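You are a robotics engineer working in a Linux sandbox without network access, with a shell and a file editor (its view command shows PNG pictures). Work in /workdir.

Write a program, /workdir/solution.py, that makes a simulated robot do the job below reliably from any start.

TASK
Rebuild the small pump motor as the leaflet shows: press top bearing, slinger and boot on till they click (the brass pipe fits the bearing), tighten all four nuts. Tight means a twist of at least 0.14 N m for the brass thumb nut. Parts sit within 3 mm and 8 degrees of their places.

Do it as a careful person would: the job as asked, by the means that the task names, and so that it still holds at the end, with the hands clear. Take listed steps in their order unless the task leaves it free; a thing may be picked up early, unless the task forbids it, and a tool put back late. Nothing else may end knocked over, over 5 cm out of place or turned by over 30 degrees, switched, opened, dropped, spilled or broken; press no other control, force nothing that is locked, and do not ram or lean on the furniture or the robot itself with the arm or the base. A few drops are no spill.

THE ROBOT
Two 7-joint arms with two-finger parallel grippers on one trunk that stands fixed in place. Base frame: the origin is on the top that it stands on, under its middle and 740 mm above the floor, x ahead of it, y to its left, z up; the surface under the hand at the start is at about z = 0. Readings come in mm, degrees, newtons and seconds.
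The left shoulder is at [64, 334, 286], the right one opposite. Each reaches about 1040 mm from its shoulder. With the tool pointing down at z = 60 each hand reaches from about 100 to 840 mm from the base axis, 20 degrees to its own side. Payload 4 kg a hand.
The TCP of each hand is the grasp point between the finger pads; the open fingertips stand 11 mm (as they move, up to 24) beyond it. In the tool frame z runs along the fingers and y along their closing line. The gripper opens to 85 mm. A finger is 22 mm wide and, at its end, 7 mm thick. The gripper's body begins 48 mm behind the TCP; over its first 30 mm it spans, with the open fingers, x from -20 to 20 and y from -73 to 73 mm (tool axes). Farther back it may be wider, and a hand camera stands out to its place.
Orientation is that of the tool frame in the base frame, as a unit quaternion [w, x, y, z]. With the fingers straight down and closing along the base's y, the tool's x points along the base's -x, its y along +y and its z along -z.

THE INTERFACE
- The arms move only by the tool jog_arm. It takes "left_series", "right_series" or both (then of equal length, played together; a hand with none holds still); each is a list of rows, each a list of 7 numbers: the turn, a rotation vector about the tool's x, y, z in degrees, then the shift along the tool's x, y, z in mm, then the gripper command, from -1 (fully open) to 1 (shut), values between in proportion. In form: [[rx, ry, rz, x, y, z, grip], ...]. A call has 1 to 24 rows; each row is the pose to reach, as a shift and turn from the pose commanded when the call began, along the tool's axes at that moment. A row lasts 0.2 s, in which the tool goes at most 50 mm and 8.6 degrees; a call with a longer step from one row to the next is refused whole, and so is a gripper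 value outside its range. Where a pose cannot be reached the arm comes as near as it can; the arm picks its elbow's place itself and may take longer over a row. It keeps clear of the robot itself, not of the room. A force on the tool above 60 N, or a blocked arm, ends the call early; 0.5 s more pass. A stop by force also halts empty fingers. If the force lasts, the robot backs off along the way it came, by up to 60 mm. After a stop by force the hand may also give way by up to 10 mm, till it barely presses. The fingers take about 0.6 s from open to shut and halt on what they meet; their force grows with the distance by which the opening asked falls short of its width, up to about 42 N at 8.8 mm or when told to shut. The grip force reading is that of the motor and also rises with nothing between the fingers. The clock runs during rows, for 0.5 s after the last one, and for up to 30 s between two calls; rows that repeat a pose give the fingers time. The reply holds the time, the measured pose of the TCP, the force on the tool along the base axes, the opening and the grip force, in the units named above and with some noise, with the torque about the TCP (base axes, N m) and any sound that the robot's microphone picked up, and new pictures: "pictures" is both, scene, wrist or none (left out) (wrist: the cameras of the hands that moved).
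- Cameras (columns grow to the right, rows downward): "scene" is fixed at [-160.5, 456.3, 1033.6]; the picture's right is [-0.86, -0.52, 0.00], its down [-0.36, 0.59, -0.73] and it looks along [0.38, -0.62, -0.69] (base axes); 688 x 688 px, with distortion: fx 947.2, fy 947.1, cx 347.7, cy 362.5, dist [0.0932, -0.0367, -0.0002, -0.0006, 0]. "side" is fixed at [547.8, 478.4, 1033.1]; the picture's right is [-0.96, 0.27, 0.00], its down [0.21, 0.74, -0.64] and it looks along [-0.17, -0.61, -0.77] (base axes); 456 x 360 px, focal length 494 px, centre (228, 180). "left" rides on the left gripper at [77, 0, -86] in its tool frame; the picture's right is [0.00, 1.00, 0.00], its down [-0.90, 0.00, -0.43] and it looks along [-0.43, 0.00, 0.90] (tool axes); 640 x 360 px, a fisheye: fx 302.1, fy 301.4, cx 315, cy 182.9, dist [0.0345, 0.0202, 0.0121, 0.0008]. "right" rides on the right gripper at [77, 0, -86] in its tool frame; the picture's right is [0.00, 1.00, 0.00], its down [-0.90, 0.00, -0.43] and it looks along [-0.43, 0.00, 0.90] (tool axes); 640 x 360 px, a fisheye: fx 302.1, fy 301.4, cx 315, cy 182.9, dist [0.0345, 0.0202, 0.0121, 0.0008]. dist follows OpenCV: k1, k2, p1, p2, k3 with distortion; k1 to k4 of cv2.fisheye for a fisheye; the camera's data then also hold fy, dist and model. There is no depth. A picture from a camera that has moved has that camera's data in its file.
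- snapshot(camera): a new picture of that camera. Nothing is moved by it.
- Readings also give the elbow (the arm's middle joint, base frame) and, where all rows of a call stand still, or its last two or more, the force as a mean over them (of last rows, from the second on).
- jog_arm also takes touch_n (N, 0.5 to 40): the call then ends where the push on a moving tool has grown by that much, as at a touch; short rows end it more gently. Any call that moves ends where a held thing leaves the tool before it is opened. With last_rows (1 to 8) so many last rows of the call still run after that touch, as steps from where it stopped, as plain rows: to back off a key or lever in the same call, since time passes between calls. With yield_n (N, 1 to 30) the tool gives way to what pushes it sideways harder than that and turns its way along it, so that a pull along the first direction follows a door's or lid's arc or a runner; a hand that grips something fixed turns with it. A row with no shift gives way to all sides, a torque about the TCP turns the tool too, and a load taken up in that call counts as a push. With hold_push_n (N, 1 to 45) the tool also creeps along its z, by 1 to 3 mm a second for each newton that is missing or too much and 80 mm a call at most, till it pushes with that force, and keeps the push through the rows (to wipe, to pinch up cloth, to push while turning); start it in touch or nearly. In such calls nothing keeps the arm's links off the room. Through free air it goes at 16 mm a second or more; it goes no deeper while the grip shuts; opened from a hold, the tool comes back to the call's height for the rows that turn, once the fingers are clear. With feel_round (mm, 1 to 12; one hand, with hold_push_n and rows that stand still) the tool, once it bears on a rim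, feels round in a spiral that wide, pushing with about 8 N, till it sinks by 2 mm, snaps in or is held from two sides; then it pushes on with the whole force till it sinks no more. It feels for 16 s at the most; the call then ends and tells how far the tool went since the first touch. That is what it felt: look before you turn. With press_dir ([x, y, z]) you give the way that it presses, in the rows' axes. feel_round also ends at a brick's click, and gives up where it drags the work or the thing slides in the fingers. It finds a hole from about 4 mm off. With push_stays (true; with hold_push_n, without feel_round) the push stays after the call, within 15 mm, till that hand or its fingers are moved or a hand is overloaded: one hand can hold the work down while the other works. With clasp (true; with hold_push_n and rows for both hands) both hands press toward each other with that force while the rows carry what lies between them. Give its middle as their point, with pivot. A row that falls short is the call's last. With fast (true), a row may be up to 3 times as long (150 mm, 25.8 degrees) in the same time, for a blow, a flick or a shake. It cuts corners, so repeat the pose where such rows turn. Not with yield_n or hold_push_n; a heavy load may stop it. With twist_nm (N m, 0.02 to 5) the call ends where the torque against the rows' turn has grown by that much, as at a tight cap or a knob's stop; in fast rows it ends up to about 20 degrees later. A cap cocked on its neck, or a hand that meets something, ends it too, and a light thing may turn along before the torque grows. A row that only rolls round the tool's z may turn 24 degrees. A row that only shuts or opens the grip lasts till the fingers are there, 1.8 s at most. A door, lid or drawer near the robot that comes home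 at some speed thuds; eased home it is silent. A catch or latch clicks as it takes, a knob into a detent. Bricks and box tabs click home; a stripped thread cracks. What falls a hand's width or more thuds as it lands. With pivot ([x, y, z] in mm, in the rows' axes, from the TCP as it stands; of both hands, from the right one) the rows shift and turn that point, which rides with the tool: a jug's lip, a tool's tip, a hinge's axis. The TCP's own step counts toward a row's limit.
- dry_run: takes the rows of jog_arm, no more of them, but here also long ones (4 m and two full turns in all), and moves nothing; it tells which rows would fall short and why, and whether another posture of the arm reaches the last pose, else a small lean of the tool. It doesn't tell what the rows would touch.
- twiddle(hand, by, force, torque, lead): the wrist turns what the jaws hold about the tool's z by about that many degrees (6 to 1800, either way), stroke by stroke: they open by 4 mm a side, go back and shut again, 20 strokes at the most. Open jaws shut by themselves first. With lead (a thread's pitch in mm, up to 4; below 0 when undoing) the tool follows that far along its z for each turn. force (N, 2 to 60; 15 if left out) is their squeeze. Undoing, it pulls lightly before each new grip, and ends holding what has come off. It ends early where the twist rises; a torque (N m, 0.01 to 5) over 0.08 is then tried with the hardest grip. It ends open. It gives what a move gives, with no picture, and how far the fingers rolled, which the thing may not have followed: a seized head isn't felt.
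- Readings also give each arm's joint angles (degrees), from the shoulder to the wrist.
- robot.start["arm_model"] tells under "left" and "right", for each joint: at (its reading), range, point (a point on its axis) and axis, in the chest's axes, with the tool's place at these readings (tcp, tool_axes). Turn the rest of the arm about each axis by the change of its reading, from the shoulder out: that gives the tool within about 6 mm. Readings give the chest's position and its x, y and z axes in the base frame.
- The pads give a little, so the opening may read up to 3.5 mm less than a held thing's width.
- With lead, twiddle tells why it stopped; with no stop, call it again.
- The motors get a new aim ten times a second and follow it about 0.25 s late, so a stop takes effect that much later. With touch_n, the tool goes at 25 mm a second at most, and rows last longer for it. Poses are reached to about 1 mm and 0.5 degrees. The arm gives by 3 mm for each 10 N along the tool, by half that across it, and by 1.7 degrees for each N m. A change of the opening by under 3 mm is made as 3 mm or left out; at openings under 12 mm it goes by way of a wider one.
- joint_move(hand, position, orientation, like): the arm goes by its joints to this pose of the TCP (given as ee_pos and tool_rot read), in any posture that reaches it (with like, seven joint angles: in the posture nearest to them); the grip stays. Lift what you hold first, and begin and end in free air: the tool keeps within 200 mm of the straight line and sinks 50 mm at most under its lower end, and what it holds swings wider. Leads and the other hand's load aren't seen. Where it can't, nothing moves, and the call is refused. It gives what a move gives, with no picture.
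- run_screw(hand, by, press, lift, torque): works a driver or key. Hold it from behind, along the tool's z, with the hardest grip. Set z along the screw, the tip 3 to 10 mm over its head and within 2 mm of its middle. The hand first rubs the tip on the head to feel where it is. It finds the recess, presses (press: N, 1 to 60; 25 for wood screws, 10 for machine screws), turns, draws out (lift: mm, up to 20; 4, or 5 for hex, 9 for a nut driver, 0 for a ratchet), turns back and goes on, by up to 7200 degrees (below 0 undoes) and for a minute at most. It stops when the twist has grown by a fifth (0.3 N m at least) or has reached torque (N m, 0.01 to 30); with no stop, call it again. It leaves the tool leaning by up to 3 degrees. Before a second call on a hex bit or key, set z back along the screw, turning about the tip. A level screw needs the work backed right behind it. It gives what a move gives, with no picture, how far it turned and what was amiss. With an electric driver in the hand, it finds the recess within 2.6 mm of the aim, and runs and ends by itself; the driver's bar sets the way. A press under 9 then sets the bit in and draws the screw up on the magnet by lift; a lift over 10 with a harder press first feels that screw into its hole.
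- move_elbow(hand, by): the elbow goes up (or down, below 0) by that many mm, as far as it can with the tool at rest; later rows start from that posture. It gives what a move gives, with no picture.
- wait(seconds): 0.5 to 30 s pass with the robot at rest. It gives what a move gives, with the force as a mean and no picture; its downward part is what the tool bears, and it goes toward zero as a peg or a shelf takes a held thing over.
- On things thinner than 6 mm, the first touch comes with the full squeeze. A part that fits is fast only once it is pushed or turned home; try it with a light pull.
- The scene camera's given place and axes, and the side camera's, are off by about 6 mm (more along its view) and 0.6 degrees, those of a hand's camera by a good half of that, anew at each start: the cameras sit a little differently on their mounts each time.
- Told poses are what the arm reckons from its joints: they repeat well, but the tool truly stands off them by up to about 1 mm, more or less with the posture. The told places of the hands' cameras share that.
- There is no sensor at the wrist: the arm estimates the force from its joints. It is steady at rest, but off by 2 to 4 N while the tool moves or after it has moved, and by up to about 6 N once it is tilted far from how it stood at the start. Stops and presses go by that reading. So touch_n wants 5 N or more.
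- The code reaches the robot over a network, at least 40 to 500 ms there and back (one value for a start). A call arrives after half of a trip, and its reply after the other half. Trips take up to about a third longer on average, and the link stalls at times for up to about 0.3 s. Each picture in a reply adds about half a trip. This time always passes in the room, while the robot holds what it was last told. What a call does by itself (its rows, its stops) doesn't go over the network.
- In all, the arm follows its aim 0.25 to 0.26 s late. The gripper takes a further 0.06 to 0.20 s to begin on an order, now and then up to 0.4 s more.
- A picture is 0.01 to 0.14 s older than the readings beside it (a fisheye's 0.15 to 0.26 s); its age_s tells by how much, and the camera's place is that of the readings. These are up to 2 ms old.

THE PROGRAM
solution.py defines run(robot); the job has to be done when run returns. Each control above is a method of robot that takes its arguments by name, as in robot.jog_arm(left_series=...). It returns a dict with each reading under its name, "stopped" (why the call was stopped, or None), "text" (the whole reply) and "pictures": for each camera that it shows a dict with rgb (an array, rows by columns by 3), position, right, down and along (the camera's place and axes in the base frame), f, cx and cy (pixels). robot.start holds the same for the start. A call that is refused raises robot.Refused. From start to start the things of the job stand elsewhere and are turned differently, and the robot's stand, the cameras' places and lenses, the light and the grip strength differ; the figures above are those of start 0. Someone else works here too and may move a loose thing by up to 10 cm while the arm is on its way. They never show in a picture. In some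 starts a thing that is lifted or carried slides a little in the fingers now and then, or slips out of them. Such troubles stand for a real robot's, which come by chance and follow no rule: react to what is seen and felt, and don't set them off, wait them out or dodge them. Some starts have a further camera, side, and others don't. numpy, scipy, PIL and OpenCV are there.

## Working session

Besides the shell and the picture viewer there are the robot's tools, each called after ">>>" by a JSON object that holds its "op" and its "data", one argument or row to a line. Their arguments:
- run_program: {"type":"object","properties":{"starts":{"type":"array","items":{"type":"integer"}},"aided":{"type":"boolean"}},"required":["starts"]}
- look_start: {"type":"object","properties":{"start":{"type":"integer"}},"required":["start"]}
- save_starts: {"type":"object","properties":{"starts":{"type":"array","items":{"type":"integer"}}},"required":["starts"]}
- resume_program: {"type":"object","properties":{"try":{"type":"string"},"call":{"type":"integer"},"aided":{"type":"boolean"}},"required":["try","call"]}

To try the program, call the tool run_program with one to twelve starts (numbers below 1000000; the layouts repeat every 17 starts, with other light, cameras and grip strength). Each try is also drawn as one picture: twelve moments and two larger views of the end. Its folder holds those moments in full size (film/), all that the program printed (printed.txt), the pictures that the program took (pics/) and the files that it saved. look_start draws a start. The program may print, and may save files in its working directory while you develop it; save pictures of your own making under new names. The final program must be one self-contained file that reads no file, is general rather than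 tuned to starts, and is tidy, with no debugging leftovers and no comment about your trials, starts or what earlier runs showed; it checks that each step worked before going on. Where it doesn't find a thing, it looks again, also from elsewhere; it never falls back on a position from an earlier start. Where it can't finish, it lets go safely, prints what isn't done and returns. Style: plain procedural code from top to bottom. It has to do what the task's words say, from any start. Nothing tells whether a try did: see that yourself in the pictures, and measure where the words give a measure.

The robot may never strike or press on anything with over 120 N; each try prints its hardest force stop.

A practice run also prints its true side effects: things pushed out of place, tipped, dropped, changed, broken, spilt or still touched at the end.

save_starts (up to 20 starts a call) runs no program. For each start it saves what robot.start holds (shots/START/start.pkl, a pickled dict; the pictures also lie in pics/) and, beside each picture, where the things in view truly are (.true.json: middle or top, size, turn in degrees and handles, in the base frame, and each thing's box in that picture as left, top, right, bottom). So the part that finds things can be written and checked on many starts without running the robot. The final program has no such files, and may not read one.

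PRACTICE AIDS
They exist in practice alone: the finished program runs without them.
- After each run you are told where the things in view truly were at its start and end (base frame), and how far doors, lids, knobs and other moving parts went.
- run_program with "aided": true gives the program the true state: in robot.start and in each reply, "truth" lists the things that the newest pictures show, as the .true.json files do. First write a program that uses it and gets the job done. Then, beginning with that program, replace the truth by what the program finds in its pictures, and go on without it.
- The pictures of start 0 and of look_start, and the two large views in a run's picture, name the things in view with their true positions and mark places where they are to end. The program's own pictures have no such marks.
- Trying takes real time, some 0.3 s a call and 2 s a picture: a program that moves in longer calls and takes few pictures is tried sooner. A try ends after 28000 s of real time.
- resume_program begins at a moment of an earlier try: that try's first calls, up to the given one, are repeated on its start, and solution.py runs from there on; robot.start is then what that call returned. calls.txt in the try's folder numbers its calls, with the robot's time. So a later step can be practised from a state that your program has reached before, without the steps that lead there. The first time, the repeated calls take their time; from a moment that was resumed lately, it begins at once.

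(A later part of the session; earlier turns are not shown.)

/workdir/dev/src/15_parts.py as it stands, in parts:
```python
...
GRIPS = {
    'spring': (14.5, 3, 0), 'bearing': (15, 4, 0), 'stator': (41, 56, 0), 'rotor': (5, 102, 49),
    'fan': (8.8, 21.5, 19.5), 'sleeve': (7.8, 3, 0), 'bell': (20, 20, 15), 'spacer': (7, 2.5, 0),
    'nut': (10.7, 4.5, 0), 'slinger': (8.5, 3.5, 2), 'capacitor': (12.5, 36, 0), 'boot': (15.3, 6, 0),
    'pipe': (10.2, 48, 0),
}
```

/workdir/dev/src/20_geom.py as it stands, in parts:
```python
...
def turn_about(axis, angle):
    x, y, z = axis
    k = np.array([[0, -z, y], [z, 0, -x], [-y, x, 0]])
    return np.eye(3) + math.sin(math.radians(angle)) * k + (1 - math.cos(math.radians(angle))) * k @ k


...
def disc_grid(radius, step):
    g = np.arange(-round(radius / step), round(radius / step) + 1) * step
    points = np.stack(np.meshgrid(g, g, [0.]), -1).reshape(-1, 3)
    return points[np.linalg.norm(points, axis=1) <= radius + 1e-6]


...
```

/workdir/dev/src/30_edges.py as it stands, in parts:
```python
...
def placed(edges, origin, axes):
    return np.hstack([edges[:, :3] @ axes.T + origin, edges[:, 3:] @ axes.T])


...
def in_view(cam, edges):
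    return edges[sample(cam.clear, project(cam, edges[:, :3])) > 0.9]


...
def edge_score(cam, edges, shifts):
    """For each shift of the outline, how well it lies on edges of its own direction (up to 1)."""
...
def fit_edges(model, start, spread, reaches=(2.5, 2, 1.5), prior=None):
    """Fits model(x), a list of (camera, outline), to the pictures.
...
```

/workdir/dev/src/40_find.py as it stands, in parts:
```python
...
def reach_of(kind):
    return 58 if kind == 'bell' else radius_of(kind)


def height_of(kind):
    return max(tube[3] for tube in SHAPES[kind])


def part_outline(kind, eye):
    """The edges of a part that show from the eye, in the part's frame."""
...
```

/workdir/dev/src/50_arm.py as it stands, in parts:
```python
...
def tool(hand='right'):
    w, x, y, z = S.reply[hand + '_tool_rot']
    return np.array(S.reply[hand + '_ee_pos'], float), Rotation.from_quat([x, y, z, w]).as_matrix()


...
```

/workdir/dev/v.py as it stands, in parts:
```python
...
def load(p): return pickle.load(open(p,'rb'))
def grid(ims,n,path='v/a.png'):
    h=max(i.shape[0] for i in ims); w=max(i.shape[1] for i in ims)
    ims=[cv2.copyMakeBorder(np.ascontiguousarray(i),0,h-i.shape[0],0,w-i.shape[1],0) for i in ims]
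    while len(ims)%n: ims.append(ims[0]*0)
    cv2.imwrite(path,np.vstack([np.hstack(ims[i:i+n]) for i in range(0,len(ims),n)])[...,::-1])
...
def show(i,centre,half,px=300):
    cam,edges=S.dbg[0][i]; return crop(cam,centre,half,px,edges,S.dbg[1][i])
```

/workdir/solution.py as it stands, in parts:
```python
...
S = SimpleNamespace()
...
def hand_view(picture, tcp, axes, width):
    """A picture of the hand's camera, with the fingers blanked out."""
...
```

```bash
cd /workdir; sed -n '/=== step spring/,$p' runs/008_start9/log.txt | cut -c1-260; tail -12 runs/008_start0/log.txt | cut -c1-200
```

```text
[23 64/93] === step spring after call 23
[23 64/94] take spring [329.6 177.   26.7 340.    0. ] 41.0
[24 72/99]     jog_a  [160.7 156.6 300.   -0.1  -0.2] w 41.6 F [-0.3  0.7  3.2] q3 0  right joints allow a turn about the tool's z of: [110.0, -300.0]
[24 72/100] travel [329.6 177.   61.2 340.    0. ] spare 2 [np.float64(300.0), np.float64(61.0)]
[25 75/102]     joint  [329.7 176.5  60.6 -19.7   0.1] w 41.6 F [-0.1  0.5  2.2] q3 0 
[26 76/105]     jog_a  [328.8 177.6  61.9 -20.2   0. ] w 41.6 F [-0.4 -0.6  0.7] q3 0  right joints allow a turn about the tool's z of: [130.0, -300.0]
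[26 76/105]     picture 12 spring
[26 76/105] pinpoint spring [-0.7  0. ] 0.56 (0.48, 0.82, 1)
[26 76/105]    fit [0.1 0.1 0. ] 0.66
[27 77/107]     jog_a  [329.6 176.6  33.6 -20.2  -0.2] w 41.6 F [-0.7 -0.2  2.2] q3 1  right joints allow a turn about the tool's z of: [130.0, -300.0]
[28 78/109]     jog_a {'touch_n': 9} [329.5 177.2  27.2 -20.1   0. ] w 41.6 F [0.8 0.1 2.4] q3 1  right joints allow a turn about the tool's z of: [130.0, -300.0]
[29 80/112]     jog_a  [328.6 176.8  27.1 -19.7  -0.1] w 41.6 F [0.9 0.  2.5] q3 0  right joints allow a turn about the tool's z of: [130.0, -300.0]
[29 80/112]     picture 13 spring
[30 81/114]     jog_a  [328.7 176.9  27.3 -19.7  -0.1] w 28.8 F [ 0.  -0.2  1.7] q3 0  right joints allow a turn about the tool's z of: [130.0, -300.0]
[31 83/117]     jog_a  [328.8 177.8  56.6 -19.7   0.3] w 28.8 F [-0.4 -0.2  0.9] q3 0  right joints allow a turn about the tool's z of: [130.0, -300.0]
[31 83/117]     picture 14 spring
[31 83/117] travel [380.1  67.   66.3   0.    0. ] spare 190 [np.float64(207.0), np.float64(207.0)]
[32 85/121]     jog_a  [328.4 176.9 208.2 -19.7   0.2] w 28.8 F [-0.3 -0.2  0.8] q3 1  right joints allow a turn about the tool's z of: [120.0, -290.0]
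[33 87/124]     joint  [380.1  66.8 207.7  -0.    0.1] w 28.8 F [-0.3  0.6  0.9] q3 -2 
[34 89/127]     jog_a  [380.5  66.7  66.   -0.1  -0. ] w 28.8 F [0.7 0.5 2. ] q3 0  right joints allow a turn about the tool's z of: [170.0, -270.0]
[35 90/131]     jog_a  [379.9  66.9  66.9  -0.1  -0.1] w 28.8 F [0.9 0.3 2.7] q3 0  right joints allow a turn about the tool's z of: [170.0, -270.0]
[35 90/131]     picture 15 spring
[36 92/135]     jog_a  [379.6  66.5  56.5   0.2   0.1] w 28.8 F [0.3 1.  2.4] q3 0  right joints allow a turn about the tool's z of: [170.0, -270.0]
[36 92/135]     picture 16 spring
[37 94/137]     jog_a {'touch_n': 7} [380.9  67.7  52.5   0.3   0. ] w 28.8 F [-1.1 -0.4  5.2] q3 0  right joints allow a turn about the tool's z of: [170.0, -270.0]
[37 94/137] foot [ 0.8  0.7 25.2]
[38 95/140]     jog_a  [381.   68.   52.4  -0.1  -0. ] w 28.8 F [-1.  -1.3  5.6] q3 0  right joints allow a turn about the tool's z of: [170.0, -270.0]
[38 95/140]     picture 17 spring
[39 97/143]     jog_a  [380.9  67.8  52.4  -0.1   0.1] w 38.9 F [-0.9 -0.8  1.6] q3 0  right joints allow a turn about the tool's z of: [170.0, -270.0]
[40 98/146]     jog_a  [380.3  67.6  83.3  -0.1  -0. ] w 38.9 F [-0.7  0.8  2.2] q3 0  right joints allow a turn about the tool's z of: [170.0, -270.0]
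[40 98/146]     picture 18 spring
[40 98/146] === step bearing after call 40
[40 98/147] take bearing [ 109.7 -109.6   27.6   85.     5. ] 42
[40 98/147] travel [ 110.  -106.4   64.5   85.     5. ] spare 28 [np.float64(205.0), np.float64(205.0)]
[41 101/150]     jog_a  [380.1  67.3 205.3  -0.1   0. ] w 38.9 F [-0.7  0.5  2.2] q3 0  right joints allow a turn about the tool's z of: [170.0, -270.0]
[42 105/154]     joint  [ 109.6 -106.3  204.9   85.1    5.1] w 38.9 F [-0.2  2.1  2.2] q3 -7 
[43 107/156]     jog_a  [ 110.1 -106.7   64.5   85.     5.2] w 38.9 F [-0.7  0.5  2.4] q3 -1  right joints allow a turn about the tool's z of: [250.0, -270.0]
[44 108/159]     jog_a  [ 109.9 -106.4   64.5   85.     4.5] w 41.6 F [-1.8 -0.1  2.1] q3 -1  right joints allow a turn about the tool's z of: [250.0, -270.0]
[44 108/159]     picture 19 bearing
[44 108/159] pinpoint bearing [0.7 0.7] 0.26 (0.62, 0.43, 1)
[44 108/159]    fit [-1.1 -0.6  0. ] 0.7
[45 109/160]     jog_a  [ 109.7 -108.8   37.6   85.     5.2] w 41.6 F [-1.2  0.1  1.3] q3 -1  right joints allow a turn about the tool's z of: [250.0, -250.0]
[46 111/162]     jog_a {'touch_n': 9} [ 108.9 -108.7   28.2   85.1    4.9] w 41.6 F [-1.3  1.6  2.5] q3 0  right joints allow a turn about the tool's z of: [250.0, -250.0]
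[47 112/165]     jog_a  [ 109.8 -109.5   27.2   85.     5.1] w 41.6 F [-1.5  1.2  1. ] q3 -0  right joints allow a turn about the tool's z of: [240.0, -250.0]
[47 112/165]     picture 20 bearing
[48 114/167]     jog_a  [ 109.8 -109.5   27.2   85.     5.2] w 29.6 F [-1.   1.   1.3] q3 -0  right joints allow a turn about the tool's z of: [240.0, -250.0]
[49 115/171]     jog_a  [ 109.5 -110.    57.5   84.9    5.1] w 29.6 F [0.6 2.5 0.8] q3 0  right joints allow a turn about the tool's z of: [250.0, -270.0]
[49 115/171]     picture 21 bearing
[49 115/172] set aside bearing [140.4 -52.2  27.2  81.4   5. ]
[49 115/172] travel [140.4 -52.2  57.2  81.4   5. ] spare 6 [np.float64(58.0), np.float64(57.0)]
[50 117/174]     joint  [141.  -52.1  57.4  81.5   4.9] w 29.6 F [-0.7  1.5  1.4] q3 -0 
[51 118/176]     jog_a  [140.1 -52.5  30.4  81.5   5. ] w 29.6 F [0.  1.7 0.8] q3 -0  right joints allow a turn about the tool's z of: [210.0, -240.0]
[52 120/178]     jog_a {'touch_n': 6} [140.2 -52.3  27.4  81.5   4.9] w 29.6 F [-0.2  0.5  1.8] q3 -0 stopped in row 4 (right hand): the force on the tool changed by as much as was asked; the commanded pose now lies on the row's line, as far along as the tool 
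[53 121/180]     jog_a  [140.2 -52.3  27.4  81.5   4.9] w 39.7 F [-0.2  0.5  1.7] q3 -0  right joints allow a turn about the tool's z of: [200.0, -240.0]
[54 122/181]     jog_a  [140.7 -49.   64.3  81.5   5.2] w 39.7 F [-0.3  0.1  1.6] q3 -1  right joints allow a turn about the tool's z of: [230.0, -240.0]
[54 122/181] take bearing [140.1 -53.   27.6   0.    0. ] 42
[54 122/181] travel [140.1 -53.   64.6   0.    0. ] spare 8 [np.float64(64.0), np.float64(65.0)]
[55 127/186]     joint  [139.7 -53.1  64.6   0.1  -0. ] w 39.7 F [-1.3 -0.3  3. ] q3 1 
[56 128/190]     jog_a  [140.4 -52.6  64.6   0.1  -0. ] w 42.8 F [-1.   0.6  2.5] q3 1  right joints allow a turn about the tool's z of: [170.0, -330.0]
[56 128/190]     picture 22 bearing
[56 128/190] pinpoint bearing [ 0.  -0.7] 0.63 (0.81, 0.78, 1)
[56 128/190]    fit [-0.1  0.2  0. ] 0.97
[57 130/191]     jog_a  [140.1 -53.9  37.5  -0.5  -0. ] w 42.8 F [-1.4 -0.1  1.5] q3 1  right joints allow a turn about the tool's z of: [170.0, -330.0]
[58 131/193]     jog_a {'touch_n': 9} [140.  -53.4  28.    0.1  -0. ] w 42.8 F [-0.2 -0.5  2. ] q3 1  right joints allow a turn about the tool's z of: [170.0, -330.0]
[59 133/196]     jog_a  [140.  -53.7  26.7   0.1  -0. ] w 42.8 F [0.5 0.  1.8] q3 1  right joints allow a turn about the tool's z of: [170.0, -330.0]
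[59 133/196]     picture 23 bearing
[60 134/198]     jog_a  [140.1 -53.6  26.9   0.1  -0. ] w 30.0 F [ 0.6 -0.8  2.3] q3 1  right joints allow a turn about the tool's z of: [170.0, -330.0]
[61 136/203]     jog_a  [140.2 -53.6  57.3   0.1   0. ] w 30.0 F [-1.5 -1.1 -1. ] q3 2  right joints allow a turn about the tool's z of: [170.0, -330.0]
[61 136/203]     picture 24 bearing
[61 136/203] travel [380.4  67.   65.9   0.    0. ] spare 54 [np.float64(207.0), np.float64(207.0)]
[62 138/206]     jog_a  [139.8 -54.4 207.4   0.2  -0. ] w 30.0 F [-0.4  1.1  1.4] q3 2  right joints allow a turn about the tool's z of: [100.0, -250.0]
[63 140/210]     joint  [380.9  67.1 206.7   0.1   0.1] w 30.0 F [-0.9  1.5  1.3] q3 0 
[64 142/212]     jog_a  [380.5  66.6  66.2   0.2  -0. ] w 30.0 F [-1.5  0.9  2.8] q3 0  right joints allow a turn about the tool's z of: [170.0, -270.0]
[65 143/217]     jog_a  [380.   66.8  65.8  -0.3  -0.2] w 30.0 F [-0.7  0.7  2.7] q3 1  right joints allow a turn about the tool's z of: [170.0, -270.0]
[65 143/217]     picture 25 bearing
[66 145/221]     jog_a  [380.   67.   57.    0.2   0.1] w 30.0 F [-0.7  0.4  2.7] q3 0  right joints allow a turn about the tool's z of: [170.0, -270.0]
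[66 145/221]     picture 26 bearing
[67 147/224]     jog_a {'touch_n': 7} [380.8  67.8  52.2  -0.3   0.1] w 30.0 F [-2.8 -0.1  3.7] q3 0  right joints allow a turn about the tool's z of: [170.0, -280.0]
[67 147/224] foot [ 0.3  0.9 25.3]
[68 148/226]     jog_a {'touch_n': 8} [380.8  67.8  52.2  -0.3   0.1] w 30.0 F [-4.1 -1.6  8.2] q3 0  right joints allow a turn about the tool's z of: [170.0, -280.0]
[68 148/226] foot [ 0.3  0.9 25.3]
[69 149/230]     jog_a  [380.8  67.8  52.2  -0.3   0.1] w 30.0 F [-4.1 -1.4  8.1] q3 0  right joints allow a turn about the tool's z of: [170.0, -280.0]
[69 149/230]     picture 27 bearing
[70 151/234]     jog_a  [381.1  67.9  50.   -0.3  -0. ] w 40.7 F [-1.6  1.6  5.8] q3 0  right joints allow a turn about the tool's z of: [170.0, -270.0]
[71 152/238]     jog_a  [381.1  67.1  82.8  -0.3  -0. ] w 40.3 F [-0.4  2.   1.8] q3 0  right joints allow a turn about the tool's z of: [170.0, -270.0]
[71 152/238]     picture 28 bearing
[71 152/238] === step stator after call 71
[71 152/238] travel [ 193.1 -181.   150.   180.     0. ] spare 2 [np.float64(155.0), np.float64(155.0)]
[72 154/240]     jog_a  [380.8  66.5 155.5  -0.3  -0.1] w 40.3 F [0.3 0.6 1.3] q3 0  right joints allow a turn about the tool's z of: [170.0, -270.0]
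[73 164/252]     joint  [ 192.8 -180.5  155.2  179.7    0.1] w 40.3 F [0.1 1.3 2.2] q3 -3 
[74 165/253]     jog_a  [ 192.9 -181.9  149.9 -179.7    0.1] w 40.3 F [-0.2 -0.4  1.5] q3 -3  right joints allow a turn about the tool's z of: [300.0, -40.0]
[75 166/256]     jog_a  [ 193.4 -180.7  150.1 -179.8   -0.3] w 40.3 F [ 0.2 -0.3  1.3] q3 -3  right joints allow a turn about the tool's z of: [300.0, -40.0]
[75 166/256]     picture 29 stator
[75 166/257] nameplate 179.0 4.0 [-2.8 -0.7] 0.3
[75 166/257] take stator [ 253.1 -181.    67.9  359.     0. ] 85
[76 168/259]     jog_a  [ 193.3 -180.6  149.9 -179.7   -0.2] w 85.3 F [-0.8  1.2  3. ] q3 -3  right joints allow a turn about the tool's z of: [300.0, -40.0]
[76 168/259] travel [ 253.1 -181.   158.9  359.     0. ] spare 2 [np.float64(150.0), np.float64(205.0), np.float64(159.0)]
[77 171/262]     joint  [ 360.3  -12.9  204.9 -179.8   -0.3] w 85.3 F [-1.  -0.4  1.3] q3 -1 
[78 181/273]     joint  [ 253.1 -180.3  158.8   -1.    -0.1] w 85.3 F [-0.6  2.   2.6] q3 1 
[79 182/276]     jog_a  [ 252.8 -181.8  158.7   -0.9   -0. ] w 85.3 F [-0.5  0.1  2. ] q3 1  right joints allow a turn about the tool's z of: [140.0, -220.0]
[79 182/276]     picture 30 stator
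[79 182/276] pinpoint stator [ 0.  -0.7] 0.3 (0.62, 0.48, 1)
[79 182/276]    fit [ 0.1 -0.2 -0. ] 0.34
[80 184/278]     jog_a  [ 253.2 -181.9   97.4   -0.9    0.1] w 85.3 F [-1.3  1.4  3.6] q3 0  right joints allow a turn about the tool's z of: [240.0, -320.0]
[81 186/280]     jog_a {'touch_n': 9} [ 253.3 -182.    67.2   -0.9    0.2] w 85.3 F [0.1 0.9 2.8] q3 0  right joints allow a turn about the tool's z of: [220.0, -300.0]
[82 187/284]     jog_a  [ 253.3 -181.7   68.6   -0.9   -0.2] w 85.3 F [0.3 1.  2.4] q3 1  right joints allow a turn about the tool's z of: [220.0, -300.0]
[82 187/284]     picture 31 stator
[83 189/286]     jog_a  [ 253.1 -182.    68.8   -1.4   -0.2] w 82.7 F [-0.8 -0.1  2.8] q3 1  right joints allow a turn about the tool's z of: [220.0, -300.0]
[84 191/290]     jog_a  [ 253.1 -181.9   98.7   -1.4   -0.2] w 82.7 F [-0.8  0.5 -4.5] q3 2  right joints allow a turn about the tool's z of: [240.0, -320.0]
[84 191/290]     picture 32 stator
[84 191/290] travel [380.4  67.  204.8  -0.7   0. ] spare 2 [np.float64(249.0), np.float64(249.0)]
[85 193/295]     jog_a  [ 253.2 -183.3  248.7   -1.4   -0.3] w 82.7 F [-0.1  0.1 -4.7] q3 0  right joints allow a turn about the tool's z of: [140.0, -210.0]
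[86 196/300]     joint  [380.   67.  249.1  -0.6   0.1] w 82.7 F [-1.2  0.3 -4.2] q3 -1 
[87 197/301]     jog_a  [381.4  66.7 203.6  -0.6   0.2] w 82.7 F [-1.   0.3 -4.3] q3 -1  right joints allow a turn about the tool's z of: [170.0, -270.0]
[88 198/305]     jog_a  [379.5  67.1 205.5  -0.7  -0.5] w 82.7 F [-1.8  0.9 -5.5] q3 -1  right joints allow a turn about the tool's z of: [170.0, -270.0]
[88 198/305]     picture 33 stator
[89 200/309]     jog_a  [380.8  66.9  98.8  -0.6  -0.1] w 82.7 F [-1.4  0.4 -6.1] q3 -1  right joints allow a turn about the tool's z of: [170.0, -270.0]
[89 200/309]     picture 34 stator
[90 202/312]     jog_a {'touch_n': 7} [380.3  67.   92.3  -0.7  -0. ] w 82.7 F [ 2.4  2.  -4.9] q3 -1  right joints allow a turn about the tool's z of: [170.0, -270.0]
[90 202/312] foot [-0.1  0.  23.5]
[91 203/316]     jog_a {'touch_n': 8} [380.9  67.4  91.   -0.7   0.2] w 82.7 F [-0.1  1.2 -2.9] q3 -1 stopped in row 3 (right hand): the force on the tool changed by as much as was asked; the commanded pose now lies on the row's line, as far along as the tool 
[91 203/316] foot [ 0.2  0.3 22.2]
[92 205/319]     jog_a  [380.5  67.   91.2  -0.7   0.1] w 82.7 F [ 1.2  2.3 -3.1] q3 -1  right joints allow a turn about the tool's z of: [170.0, -270.0]
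[92 205/319]     picture 35 stator
[93 206/321]     jog_a  [380.4  67.3  91.5  -0.7   0.1] w 85.3 F [-1.9  1.   2.1] q3 -1  right joints allow a turn about the tool's z of: [170.0, -270.0]
[94 207/324]     jog_a  [380.6  67.9 145.3  -0.7   0.3] w 85.3 F [-1.   2.   1.1] q3 -1  right joints allow a turn about the tool's z of: [170.0, -270.0]
[94 207/324]     picture 36 stator
[94 207/324] === step rotor after call 94
[94 207/324] take rotor [ 169.9 -174.9  126.5   10.     5. ] 22
[95 209/327]     jog_a  [380.6  67.8 145.   -0.7   0.3] w 21.6 F [-1.   2.   1.2] q3 -1  right joints allow a turn about the tool's z of: [170.0, -270.0]
[95 209/327] travel [ 175.7 -173.8  194.2   10.     5. ] spare 2 [np.float64(205.0), np.float64(205.0)]
[96 211/328]     jog_a  [380.6  67.4 206.   -0.7   0.2] w 21.6 F [0.4 0.2 2.8] q3 -1  right joints allow a turn about the tool's z of: [170.0, -270.0]
[97 214/332]     joint  [ 175.  -173.8  205.     9.8    5. ] w 21.6 F [0.6 1.2 0.6] q3 -2 
[98 215/334]     jog_a  [ 176.3 -174.3  193.9   10.3    5.3] w 21.6 F [-1.4  2.5  1.7] q3 -2  right joints allow a turn about the tool's z of: [140.0, -210.0]
[99 216/337]     jog_a  [ 175.7 -173.2  194.3    9.9    4.9] w 21.6 F [0.1 1.5 3. ] q3 -2  right joints allow a turn about the tool's z of: [140.0, -210.0]
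[99 216/337]     picture 37 rotor
[99 216/337] pinpoint rotor [ 0.7 -0.7] 0.52 (0.6, 0.87, 1)
[99 216/337]    fit [-0.1 -0.   0. ] 0.44
[100 217/338]     jog_a  [ 174.1 -174.7  167.     9.9    5. ] w 21.6 F [0.1 1.  2.8] q3 -2  right joints allow a turn about the tool's z of: [140.0, -210.0]
[101 220/341]     jog_a {'touch_n': 9} [ 170.7 -176.3  126.9    9.9    4.8] w 21.6 F [-0.4  1.1  2.7] q3 -3  right joints allow a turn about the tool's z of: [140.0, -330.0]
[102 222/344]     jog_a  [ 169.9 -175.7  126.7   10.5    4.8] w 21.6 F [0.1 2.2 1.3] q3 -3  right joints allow a turn about the tool's z of: [150.0, -330.0]
[102 222/344]     picture 38 rotor
[103 223/345]     jog_a  [ 170.8 -174.7  127.    10.5    4.8] w 9.7 F [-0.7  1.7  0.7] q3 -3  right joints allow a turn about the tool's z of: [150.0, -330.0]
[104 225/349]     jog_a  [ 170.4 -175.2  156.7   10.3    5. ] w 9.7 F [-2.  -0.7 -1.4] q3 -3  right joints allow a turn about the tool's z of: [140.0, -210.0]
[104 225/349]     picture 39 rotor
[104 225/350] travel [382.  67. 239.   0.   5.] spare -48 [np.float64(157.0), np.float64(239.0)]
[105 229/355]     joint  [381.7  67.3 238.4  -0.1   5.2] w 9.7 F [-0.6 -0.2 -1.3] q3 -1 
[106 231/358]     jog_a  [382.2  66.8 239.8   0.1   4.8] w 9.7 F [-0.4  2.3 -3.1] q3 -0  right joints allow a turn about the tool's z of: [170.0, -270.0]
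[106 231/358]     picture 40 rotor
[107 232/362]     jog_a  [382.   66.7 229.7   0.1   4.8] w 9.7 F [-0.7  1.1 -0.6] q3 -0  right joints allow a turn about the tool's z of: [170.0, -270.0]
[107 232/362]     picture 41 rotor
[108 234/364]     jog_a {'touch_n': 7} [382.3  67.6 223.    0.1   5.2] w 9.7 F [-1.3  0.3 -1.3] q3 -1  right joints allow a turn about the tool's z of: [170.0, -270.0]
[108 234/364] foot [-0.   1.1 96. ]
[109 237/367]     jog_a {'touch_n': 8} [382.3  67.3 196.3   0.2   5.2] w 9.7 F [ 0.3  0.1 -0.4] q3 -1 stopped in row 9 (right hand): the force on the tool changed by as much as was asked; the commanded pose now lies on the row's line, as far along as the tool 
[109 237/367] foot [-0.   0.8 69.3]
[110 238/370]     jog_a  [381.9  66.5 196.5  -0.5   5.3] w 9.7 F [ 0.6  0.6 -1.4] q3 -1  right joints allow a turn about the tool's z of: [170.0, -270.0]
[110 238/370]     picture 42 rotor
[111 240/373]     jog_a  [381.9  66.5 196.5  -0.5   5.3] w 19.9 F [0.5 1.2 0.2] q3 -1  right joints allow a turn about the tool's z of: [170.0, -270.0]
[112 241/375]     jog_a  [381.7  66.3 262.3  -0.5   5.3] w 19.9 F [ 0.2 -0.4  1.6] q3 -1  right joints allow a turn about the tool's z of: [160.0, -270.0]
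[112 241/376]     picture 43 rotor
[112 241/376] === step fan after call 112
[40 110/160]     jog_a  [ 380.9 -232.7   51.9    1.5    0.1] w 39.6 F [0.4 1.  1.5] q3 0  right joints allow a turn about the tool's z of: [230.0, -260.0]
[41 111/163]     jog_a  [ 380.7 -233.2   84.6    1.5    0.1] w 39.6 F [ 1.1  0.9 -0.3] q3 0  right joints allow a turn about the tool's z of: [230.0, -260.0]
[41 111/163]     picture 18 spring
[41 111/163] === step bearing after call 41
[41 111/163] take bearing [ 247.9 -154.4   27.6   20.     0. ] 42
[41 111/163] travel [ 247.9 -154.4   64.6   20.     0. ] spare 124 [np.float64(205.0), np.float64(205.0)]
[42 113/165]     jog_a  [ 381.3 -233.2  204.6    1.5   -0. ] w 39.6 F [ 0.9 -0.5  1.2] q3 0  right joints allow a turn about the tool's z of: [170.0, -200.0]
[43 115/168]     joint  [ 247.2 -154.4  204.9   20.1    0.1] w 39.6 F [ 1.   1.1 -0.1] q3 -1 
[44 117/170]     jog_a  [ 248.2 -154.    64.3   20.     0.1] w 39.6 F [-0.2  1.1  2. ] q3 -1  right joints allow a turn about the tool's z of: [230.0, -280.0]
[45 118/172]     jog_a  [ 248.2 -153.8   64.5   20.    -0.2] w 42.4 F [-1.   0.7  1.1] q3 -0  right joints allow a turn about the tool's z of: [230.0, -280.0]
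[45 118/172]     picture 19 bearing
[45 118/172] pinpoint bearing [ 4.2 -3.5] 0.0 (0.02, 0.14, 1)
```

View /workdir/runs/008_start9/film.png

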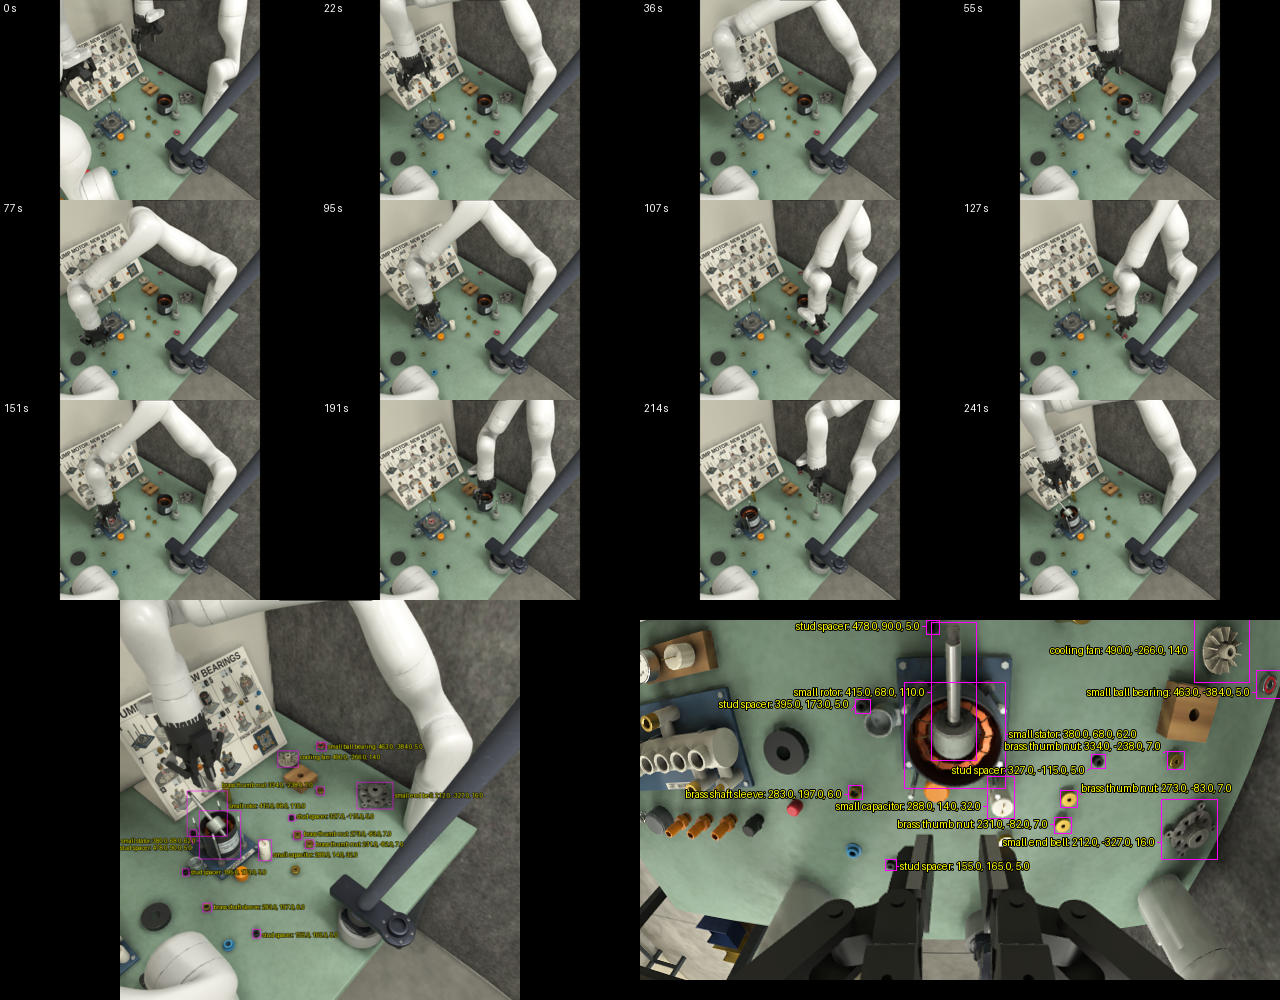

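```bash
cd /workdir; cat >> dev/v.py <<'E'
def pic(run,n):
    v=load(glob.glob(f'/workdir/runs/{run}*/p{n:03d}.pkl')[0]); S.mount=v['mount']; S.held=v['held']; S.jig=v['jig']; S.jig_yaw=v['jig_yaw']; S.bench=0 if v['jig'] is None else v['jig'][2]
    cam=hand_view(v,v['tcp'],v['R'],v['width']); cam.v=v; return cam
def zoom(run,ns,box=(215,100,415,330),k=1.6,cols=4,gamma=0.7):
    grid([cv2.resize((255*(pic(run,n).rgb[box[1]:box[3],box[0]:box[2]]/255.)**gamma).astype(np.uint8),None,fx=k,fy=k,interpolation=cv2.INTER_CUBIC) for n in ns],cols)
E
python3 -c "
exec(open('dev/v.py').read())
zoom('008_start9',[13,14,17,18,24,26,27,28,39,40,42,43])"
cat > dev/exp1.py <<'E'
import numpy as np
from scipy.spatial.transform import Rotation
def run(robot):
    f=open('log.txt','w'); np.set_printoptions(suppress=True,precision=2)
    R0=np.array([[-1.,0,0],[0,1,0],[0,0,-1]]); cmd=np.array(robot.start['right_ee_pos'],float); last=cmd.copy()
    def mv(d,n=1,hold=0,g=-1,**kw):
        nonlocal cmd
        rows=[[0,0,0,*(R0.T@np.array(d,float)*min(1,(i+1)/n)).tolist(),g] for i in range(n+hold)]
        r=robot.jog_arm(right_series=rows,pictures='none',**kw); cmd=cmd+d
        w,x,y,z=r['right_tool_rot']; e=Rotation.from_matrix(Rotation.from_quat([x,y,z,w]).as_matrix()@R0.T).as_rotvec(degrees=True)
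        print(d,n,hold,kw,'err',np.array(r['right_ee_pos'])-cmd,e,r['stopped'] or '',file=f,flush=True)
    mv([0,150,-100],6)
    for i in range(3): mv([0,0,0],1,2)
    for a in (0.1,0.2,0.3,0.5,0.8,1.2,2,3,6):
        for k in range(4): mv([a*(k%2==0),0,a*(k%2==1)])
    for k in range(4): mv([0,0,-6],4,0)
    for k in range(4): mv([0,0,-6],24,0)
    for k in range(4): mv([0,0,3],2,0,touch_n=8)
    for k in range(4): mv([0,0,3],1,8)
    for k in range(4): mv([0,0,0],1,0,g=-0.2*k)
    for k in range(3): mv([0,0,0],1,0,g=-0.6,touch_n=8)
E
cp dev/exp1.py solution.py
```

```text
(no output)
```

View /workdir/v/a.png

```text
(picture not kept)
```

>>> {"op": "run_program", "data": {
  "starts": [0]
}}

```text
start 0: the program ran to its end; ended at 99 s after 63 calls; force stops 0; side effects: none; picture: runs/009_start0/film.png
truly, at the start (base frame, mm): wave spring middle [403.0, -115.0, 4.0], turned -149.0 degrees; small ball bearing middle [256.0, -699.0, 5.0], turned 163.0 degrees; small stator middle [204.0, -450.0, 40.0], turned 2.0 degrees; small rotor middle [332.0, -627.0, 69.0], turned -118.0 degrees; cooling fan middle [149.0, -568.0, 14.0], turned 35.0 degrees; brass shaft sleeve middle [184.0, -279.0, 6.0], turned -134.0 degrees; small end bell middle [454.0, -638.0, 16.0], turned 59.0 degrees; stud spacer middle [364.0, -384.0, 5.0], turned -82.0 degrees; stud spacer middle [474.0, -338.0, 5.0], turned -144.0 degrees; stud spacer middle [465.0, -253.0, 5.0], turned -115.0 degrees; stud spacer middle [310.0, -334.0, 5.0], turned 170.0 degrees; small capacitor middle [415.0, -310.0, 32.0], turned -160.0 degrees; small ball bearing middle [248.0, -156.0, 5.0], turned 79.0 degrees; brass thumb nut middle [478.0, -480.0, 7.0], turned 112.0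 degrees; brass thumb nut middle [319.0, -537.0, 7.0], turned 94.0 degrees; brass thumb nut middle [305.0, -468.0, 7.0], turned 31.0 degrees
truly, at the end (base frame, mm): wave spring middle [403.0, -115.0, 4.0], turned -149.0 degrees; small ball bearing middle [256.0, -699.0, 5.0], turned 163.0 degrees; small stator middle [204.0, -450.0, 40.0], turned 2.0 degrees; small rotor middle [332.0, -627.0, 69.0], turned -118.0 degrees; cooling fan middle [149.0, -568.0, 14.0], turned 35.0 degrees; brass shaft sleeve middle [184.0, -279.0, 6.0], turned -134.0 degrees; small end bell middle [454.0, -638.0, 16.0], turned 59.0 degrees; stud spacer middle [364.0, -384.0, 5.0], turned -82.0 degrees; stud spacer middle [474.0, -338.0, 5.0], turned -144.0 degrees; stud spacer middle [465.0, -253.0, 5.0], turned -115.0 degrees; stud spacer middle [310.0, -334.0, 5.0], turned 170.0 degrees; small capacitor middle [415.0, -310.0, 32.0], turned -160.0 degrees; small ball bearing middle [248.0, -156.0, 5.0], turned 79.0 degrees; brass thumb nut middle [478.0, -480.0, 7.0], turned 112.0 degrees; brass thumb nut middle [319.0, -537.0, 7.0], turned 94.0 degrees; brass thumb nut middle [305.0, -468.0, 7.0], turned 31.0 degrees
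```

```bash
cd /workdir; cat runs/009_start0/log.txt
```

```text
[0, 150, -100] 6 0 {} err [ 0.2  0.6 -0.5] [-0.23  0.    0.  ] 
[0, 0, 0] 1 2 {} err [-0.1  0.2 -0.4] [0. 0. 0.] 
[0, 0, 0] 1 2 {} err [-0.1  0.2 -0.4] [0. 0. 0.] 
[0, 0, 0] 1 2 {} err [-0.1  0.2 -0.4] [0. 0. 0.] 
[0.1, 0, 0.0] 1 0 {} err [-0.2  0.2 -0.4] [0. 0. 0.] 
[0.0, 0, 0.1] 1 0 {} err [-0.2  0.2 -0.5] [0. 0. 0.] 
[0.1, 0, 0.0] 1 0 {} err [-0.3  0.2 -0.5] [0. 0. 0.] 
[0.0, 0, 0.1] 1 0 {} err [-0.3  0.2 -0.6] [0. 0. 0.] 
[0.2, 0, 0.0] 1 0 {} err [-0.5  0.2 -0.6] [0. 0. 0.] 
[0.0, 0, 0.2] 1 0 {} err [-0.7  0.   0.3] [0. 0. 0.] 
[0.2, 0, 0.0] 1 0 {} err [0.1 0.7 0.3] [0. 0. 0.] 
[0.0, 0, 0.2] 1 0 {} err [0.1 0.6 0.1] [0. 0. 0.] 
[0.3, 0, 0.0] 1 0 {} err [-0.2  0.6  0.1] [0. 0. 0.] 
[0.0, 0, 0.3] 1 0 {} err [-0.2  0.6 -0.2] [0. 0. 0.] 
[0.3, 0, 0.0] 1 0 {} err [ 0.1 -0.4 -0.2] [0. 0. 0.] 
[0.0, 0, 0.3] 1 0 {} err [-0.1 -0.2  0.4] [0. 0. 0.] 
[0.5, 0, 0.0] 1 0 {} err [-0.5 -0.2  0.4] [0. 0. 0.] 
[0.0, 0, 0.5] 1 0 {} err [-0.4 -0.2 -0.1] [0. 0. 0.] 
[0.5, 0, 0.0] 1 0 {} err [-0.   0.3 -0.1] [0. 0. 0.] 
[0.0, 0, 0.5] 1 0 {} err [-0.2  0.3  0.2] [0. 0. 0.] 
[0.8, 0, 0.0] 1 0 {} err [0.3 0.2 0.1] [0. 0. 0.] 
[0.0, 0, 0.8] 1 0 {} err [-0.1  0.4 -0.6] [0. 0. 0.] 
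[0.8, 0, 0.0] 1 0 {} err [0.4 0.  0.5] [0. 0. 0.] 
[0.0, 0, 0.8] 1 0 {} err [-0.1  0.2  0.3] [0. 0. 0.] 
[1.2, 0, 0.0] 1 0 {} err [-0.1 -0.1  0.3] [0. 0. 0.] 
[0.0, 0, 1.2] 1 0 {} err [ 0.1 -0.3  0.2] [0. 0. 0.] 
[1.2, 0, 0.0] 1 0 {} err [-0.3  0.3  0.2] [0. 0. 0.] 
[0.0, 0, 1.2] 1 0 {} err [-0.1  0.2 -0.3] [0. 0. 0.] 
[2, 0, 0] 1 0 {} err [-0.1 -0.4 -0.1] [0. 0. 0.] 
[0, 0, 2] 1 0 {} err [-0.1 -0.1 -0. ] [0. 0. 0.] 
[2, 0, 0] 1 0 {} err [ 0.2 -0.1 -0.1] [0. 0. 0.] 
[0, 0, 2] 1 0 {} err [-0.  -0.2 -0.4] [0. 0. 0.] 
[3, 0, 0] 1 0 {} err [-0.5  0.  -0.1] [0. 0. 0.] 
[0, 0, 3] 1 0 {} err [-0.1  0.2 -0. ] [0. 0. 0.] 
[3, 0, 0] 1 0 {} err [-0.5 -0.1 -0.3] [0. 0. 0.] 
[0, 0, 3] 1 0 {} err [-0.4  0.  -0. ] [ 0.   -0.11  0.  ] 
[6, 0, 0] 1 0 {} err [ 0.5 -0.1 -0.2] [0. 0. 0.] 
[0, 0, 6] 1 0 {} err [-0.2 -0.2  0.1] [0. 0. 0.] 
[6, 0, 0] 1 0 {} err [0.1 0.4 0.1] [0. 0. 0.] 
[0, 0, 6] 1 0 {} err [-0.4  0.3 -0.2] [0. 0. 0.] 
[0, 0, -6] 4 0 {} err [ 0.3  0.3 -0. ] [0. 0. 0.] 
[0, 0, -6] 4 0 {} err [0.7 0.2 0.1] [0. 0. 0.] 
[0, 0, -6] 4 0 {} err [-0.2  0.  -0.1] [ 0.    0.   -0.11] 
[0, 0, -6] 4 0 {} err [ 0.2  0.3 -0.3] [0. 0. 0.] 
[0, 0, -6] 24 0 {} err [ 0.3  0.4 -0.5] [0. 0. 0.] 
[0, 0, -6] 24 0 {} err [0.1 0.2 0.2] [0. 0. 0.] 
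[0, 0, -6] 24 0 {} err [-0.   0.2 -0. ] [0. 0. 0.] 
[0, 0, -6] 24 0 {} err [-0.2  0.4  0.5] [0. 0. 0.] 
[0, 0, 3] 2 0 {'touch_n': 8} err [-0.   0.5  0.1] [0. 0. 0.] 
[0, 0, 3] 2 0 {'touch_n': 8} err [-0.   0.5 -0.4] [0. 0. 0.] 
[0, 0, 3] 2 0 {'touch_n': 8} err [-0.3  0.5  0.3] [0. 0. 0.] 
[0, 0, 3] 2 0 {'touch_n': 8} err [-0.2  0.3 -0.3] [0. 0. 0.] 
[0, 0, 3] 1 8 {} err [-0.5  0.3  0.2] [0. 0. 0.] 
[0, 0, 3] 1 8 {} err [-0.4  0.1  0.1] [0. 0. 0.] 
[0, 0, 3] 1 8 {} err [-0.6  0.5 -0.5] [0. 0. 0.] 
[0, 0, 3] 1 8 {} err [-0.5  0.1  0.2] [0. 0. 0.] 
[0, 0, 0] 1 0 {} err [-0.5  0.1  0.2] [0. 0. 0.] 
[0, 0, 0] 1 0 {} err [-0.5  0.1  0.1] [0. 0. 0.] 
[0, 0, 0] 1 0 {} err [-0.5  0.1  0.1] [0. 0. 0.] 
[0, 0, 0] 1 0 {} err [-0.5  0.1 -0. ] [0. 0. 0.] 
[0, 0, 0] 1 0 {'touch_n': 8} err [-0.5  0.1  0.1] [0. 0. 0.] 
[0, 0, 0] 1 0 {'touch_n': 8} err [-0.5  0.1  0.1] [0. 0. 0.] 
[0, 0, 0] 1 0 {'touch_n': 8} err [-0.5  0.1  0.1] [0. 0. 0.] 
```

```bash
cd /workdir; cat > /tmp/a.py <<'E'
exec(open('dev/v.py').read())
def fit_held(cam,prior=(1.5,0.5,1.5,2)):
    h=S.held; pivot=h.foot+h.axes[:,2]*(GRIPS[h.kind][1]+ (height_of(h.kind)-GRIPS[h.kind][1])/2)
    def frame(x):
        T=turn_about((0,1,0),x[3]); return cam.tcp+cam.tool@(pivot+x[:3]+T@(h.foot-pivot)), cam.tool@T@h.axes
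    best=(-1,)
    for tilt in (np.arange(-12,13,1.) if h.kind=='rotor' else [0]):
        o,A=frame(np.array([0,0,0,tilt]))
        E=in_view(cam,placed(part_outline(h.kind,(cam.eye-o)@A),o,A))
        g=disc_grid(4,0.5); sh=g[:,[0,2,1]]
        sc=edge_score(cam,E,sh@cam.tool.T)-0.002*(sh**2).sum(1)
        if sc.max()>best[0]: best=(sc.max(),np.r_[sh[sc.argmax()],tilt],placed(E,-o@A,A.T))
    x,share=fit_edges(lambda x:[(cam,placed(best[2],*frame(x)))],best[1],prior,prior=[0,0,0,0])
    return best[0],x,share,S.dbg[2],frame(x)
ims=[]
for run,ns in (('008_start9',[14,16,21,24,25,26,32,33,34,39,40,42]),('008_start0',[14,15,16])):
  for n in ns:
    cam=pic(run,n); sc,x,share,sd,(o,A)=fit_held(cam); print(n,S.held.kind,S.held.foot,round(sc,2),x,round(share,2),sd)
    k=S.held.kind; ims.append(show(0,o+A[:,2]*height_of(k)*0.7,reach_of(k)*1.3+30*(k=='rotor'),320))
grid([ims[i] for i in (0,2,3,5,6,8,9,10)],4)
E
python3 /tmp/a.py
```

```text
14 spring [ 0.21 -0.   27.29] 0.38 [ 0.01  0.79 -0.7  -0.95] 0.47 [0.6  0.12 0.83 1.1 ]
16 spring [ 0.21 -0.   27.29] 0.54 [-0.77  0.49 -0.37 -0.72] 0.56 [0.58 0.11 0.82 1.07]
21 bearing [ 1.58 -0.   27.16] 0.68 [-0.41  0.03  1.06 -0.25] 0.7 [0.57 0.09 0.76 0.77]
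24 bearing [-0.1  -0.   26.89] 0.72 [0.12 0.78 0.06 0.44] 0.85 [0.52 0.07 0.67 0.78]
25 bearing [-0.1  -0.   26.89] 0.77 [ 0.12  0.81  0.18 -0.03] 0.89 [0.52 0.07 0.68 0.79]
26 bearing [-0.1  -0.   26.89] 0.75 [ 0.36  0.82  0.09 -0.14] 0.87 [0.51 0.07 0.67 0.8 ]
32 stator [-0.14 -0.   68.79] 0.46 [-0.51  0.6   0.18 -0.42] 0.55 [0.1  0.06 0.12 0.12]
33 stator [-0.14 -0.   68.79] 0.38 [-0.58  0.68  0.51 -0.24] 0.54 [0.1  0.06 0.13 0.13]
34 stator [-0.14 -0.   68.79] 0.4 [-0.48  0.56  0.28 -0.23] 0.5 [0.11 0.07 0.13 0.14]
39 rotor [  9.4    0.   126.65] 0.42 [-1.34  0.68  0.48 -1.55] 0.44 [0.78 0.12 0.94 0.45]
40 rotor [  9.4    0.   126.65] 0.45 [ -0.93   0.21   1.31 -10.41] 0.41 [0.84 0.14 1.06 0.42]
42 rotor [  9.4    0.   126.65] 0.66 [-0.01  0.12  0.62 -8.65] 0.64 [0.73 0.11 0.83 0.46]
14 spring [-0.06 -0.   27.09] 0.4 [ 0.03 -0.69 -0.94  0.27] 0.52 [0.61 0.11 0.82 1.06]
15 spring [-0.06 -0.   27.09] 0.54 [-0.61 -0.58 -0.6   0.  ] 0.67 [0.58 0.1  0.77 1.02]
16 spring [-0.06 -0.   27.09] 0.55 [-0.73 -0.3  -0.55  0.03] 0.71 [0.57 0.1  0.77 1.01]
```

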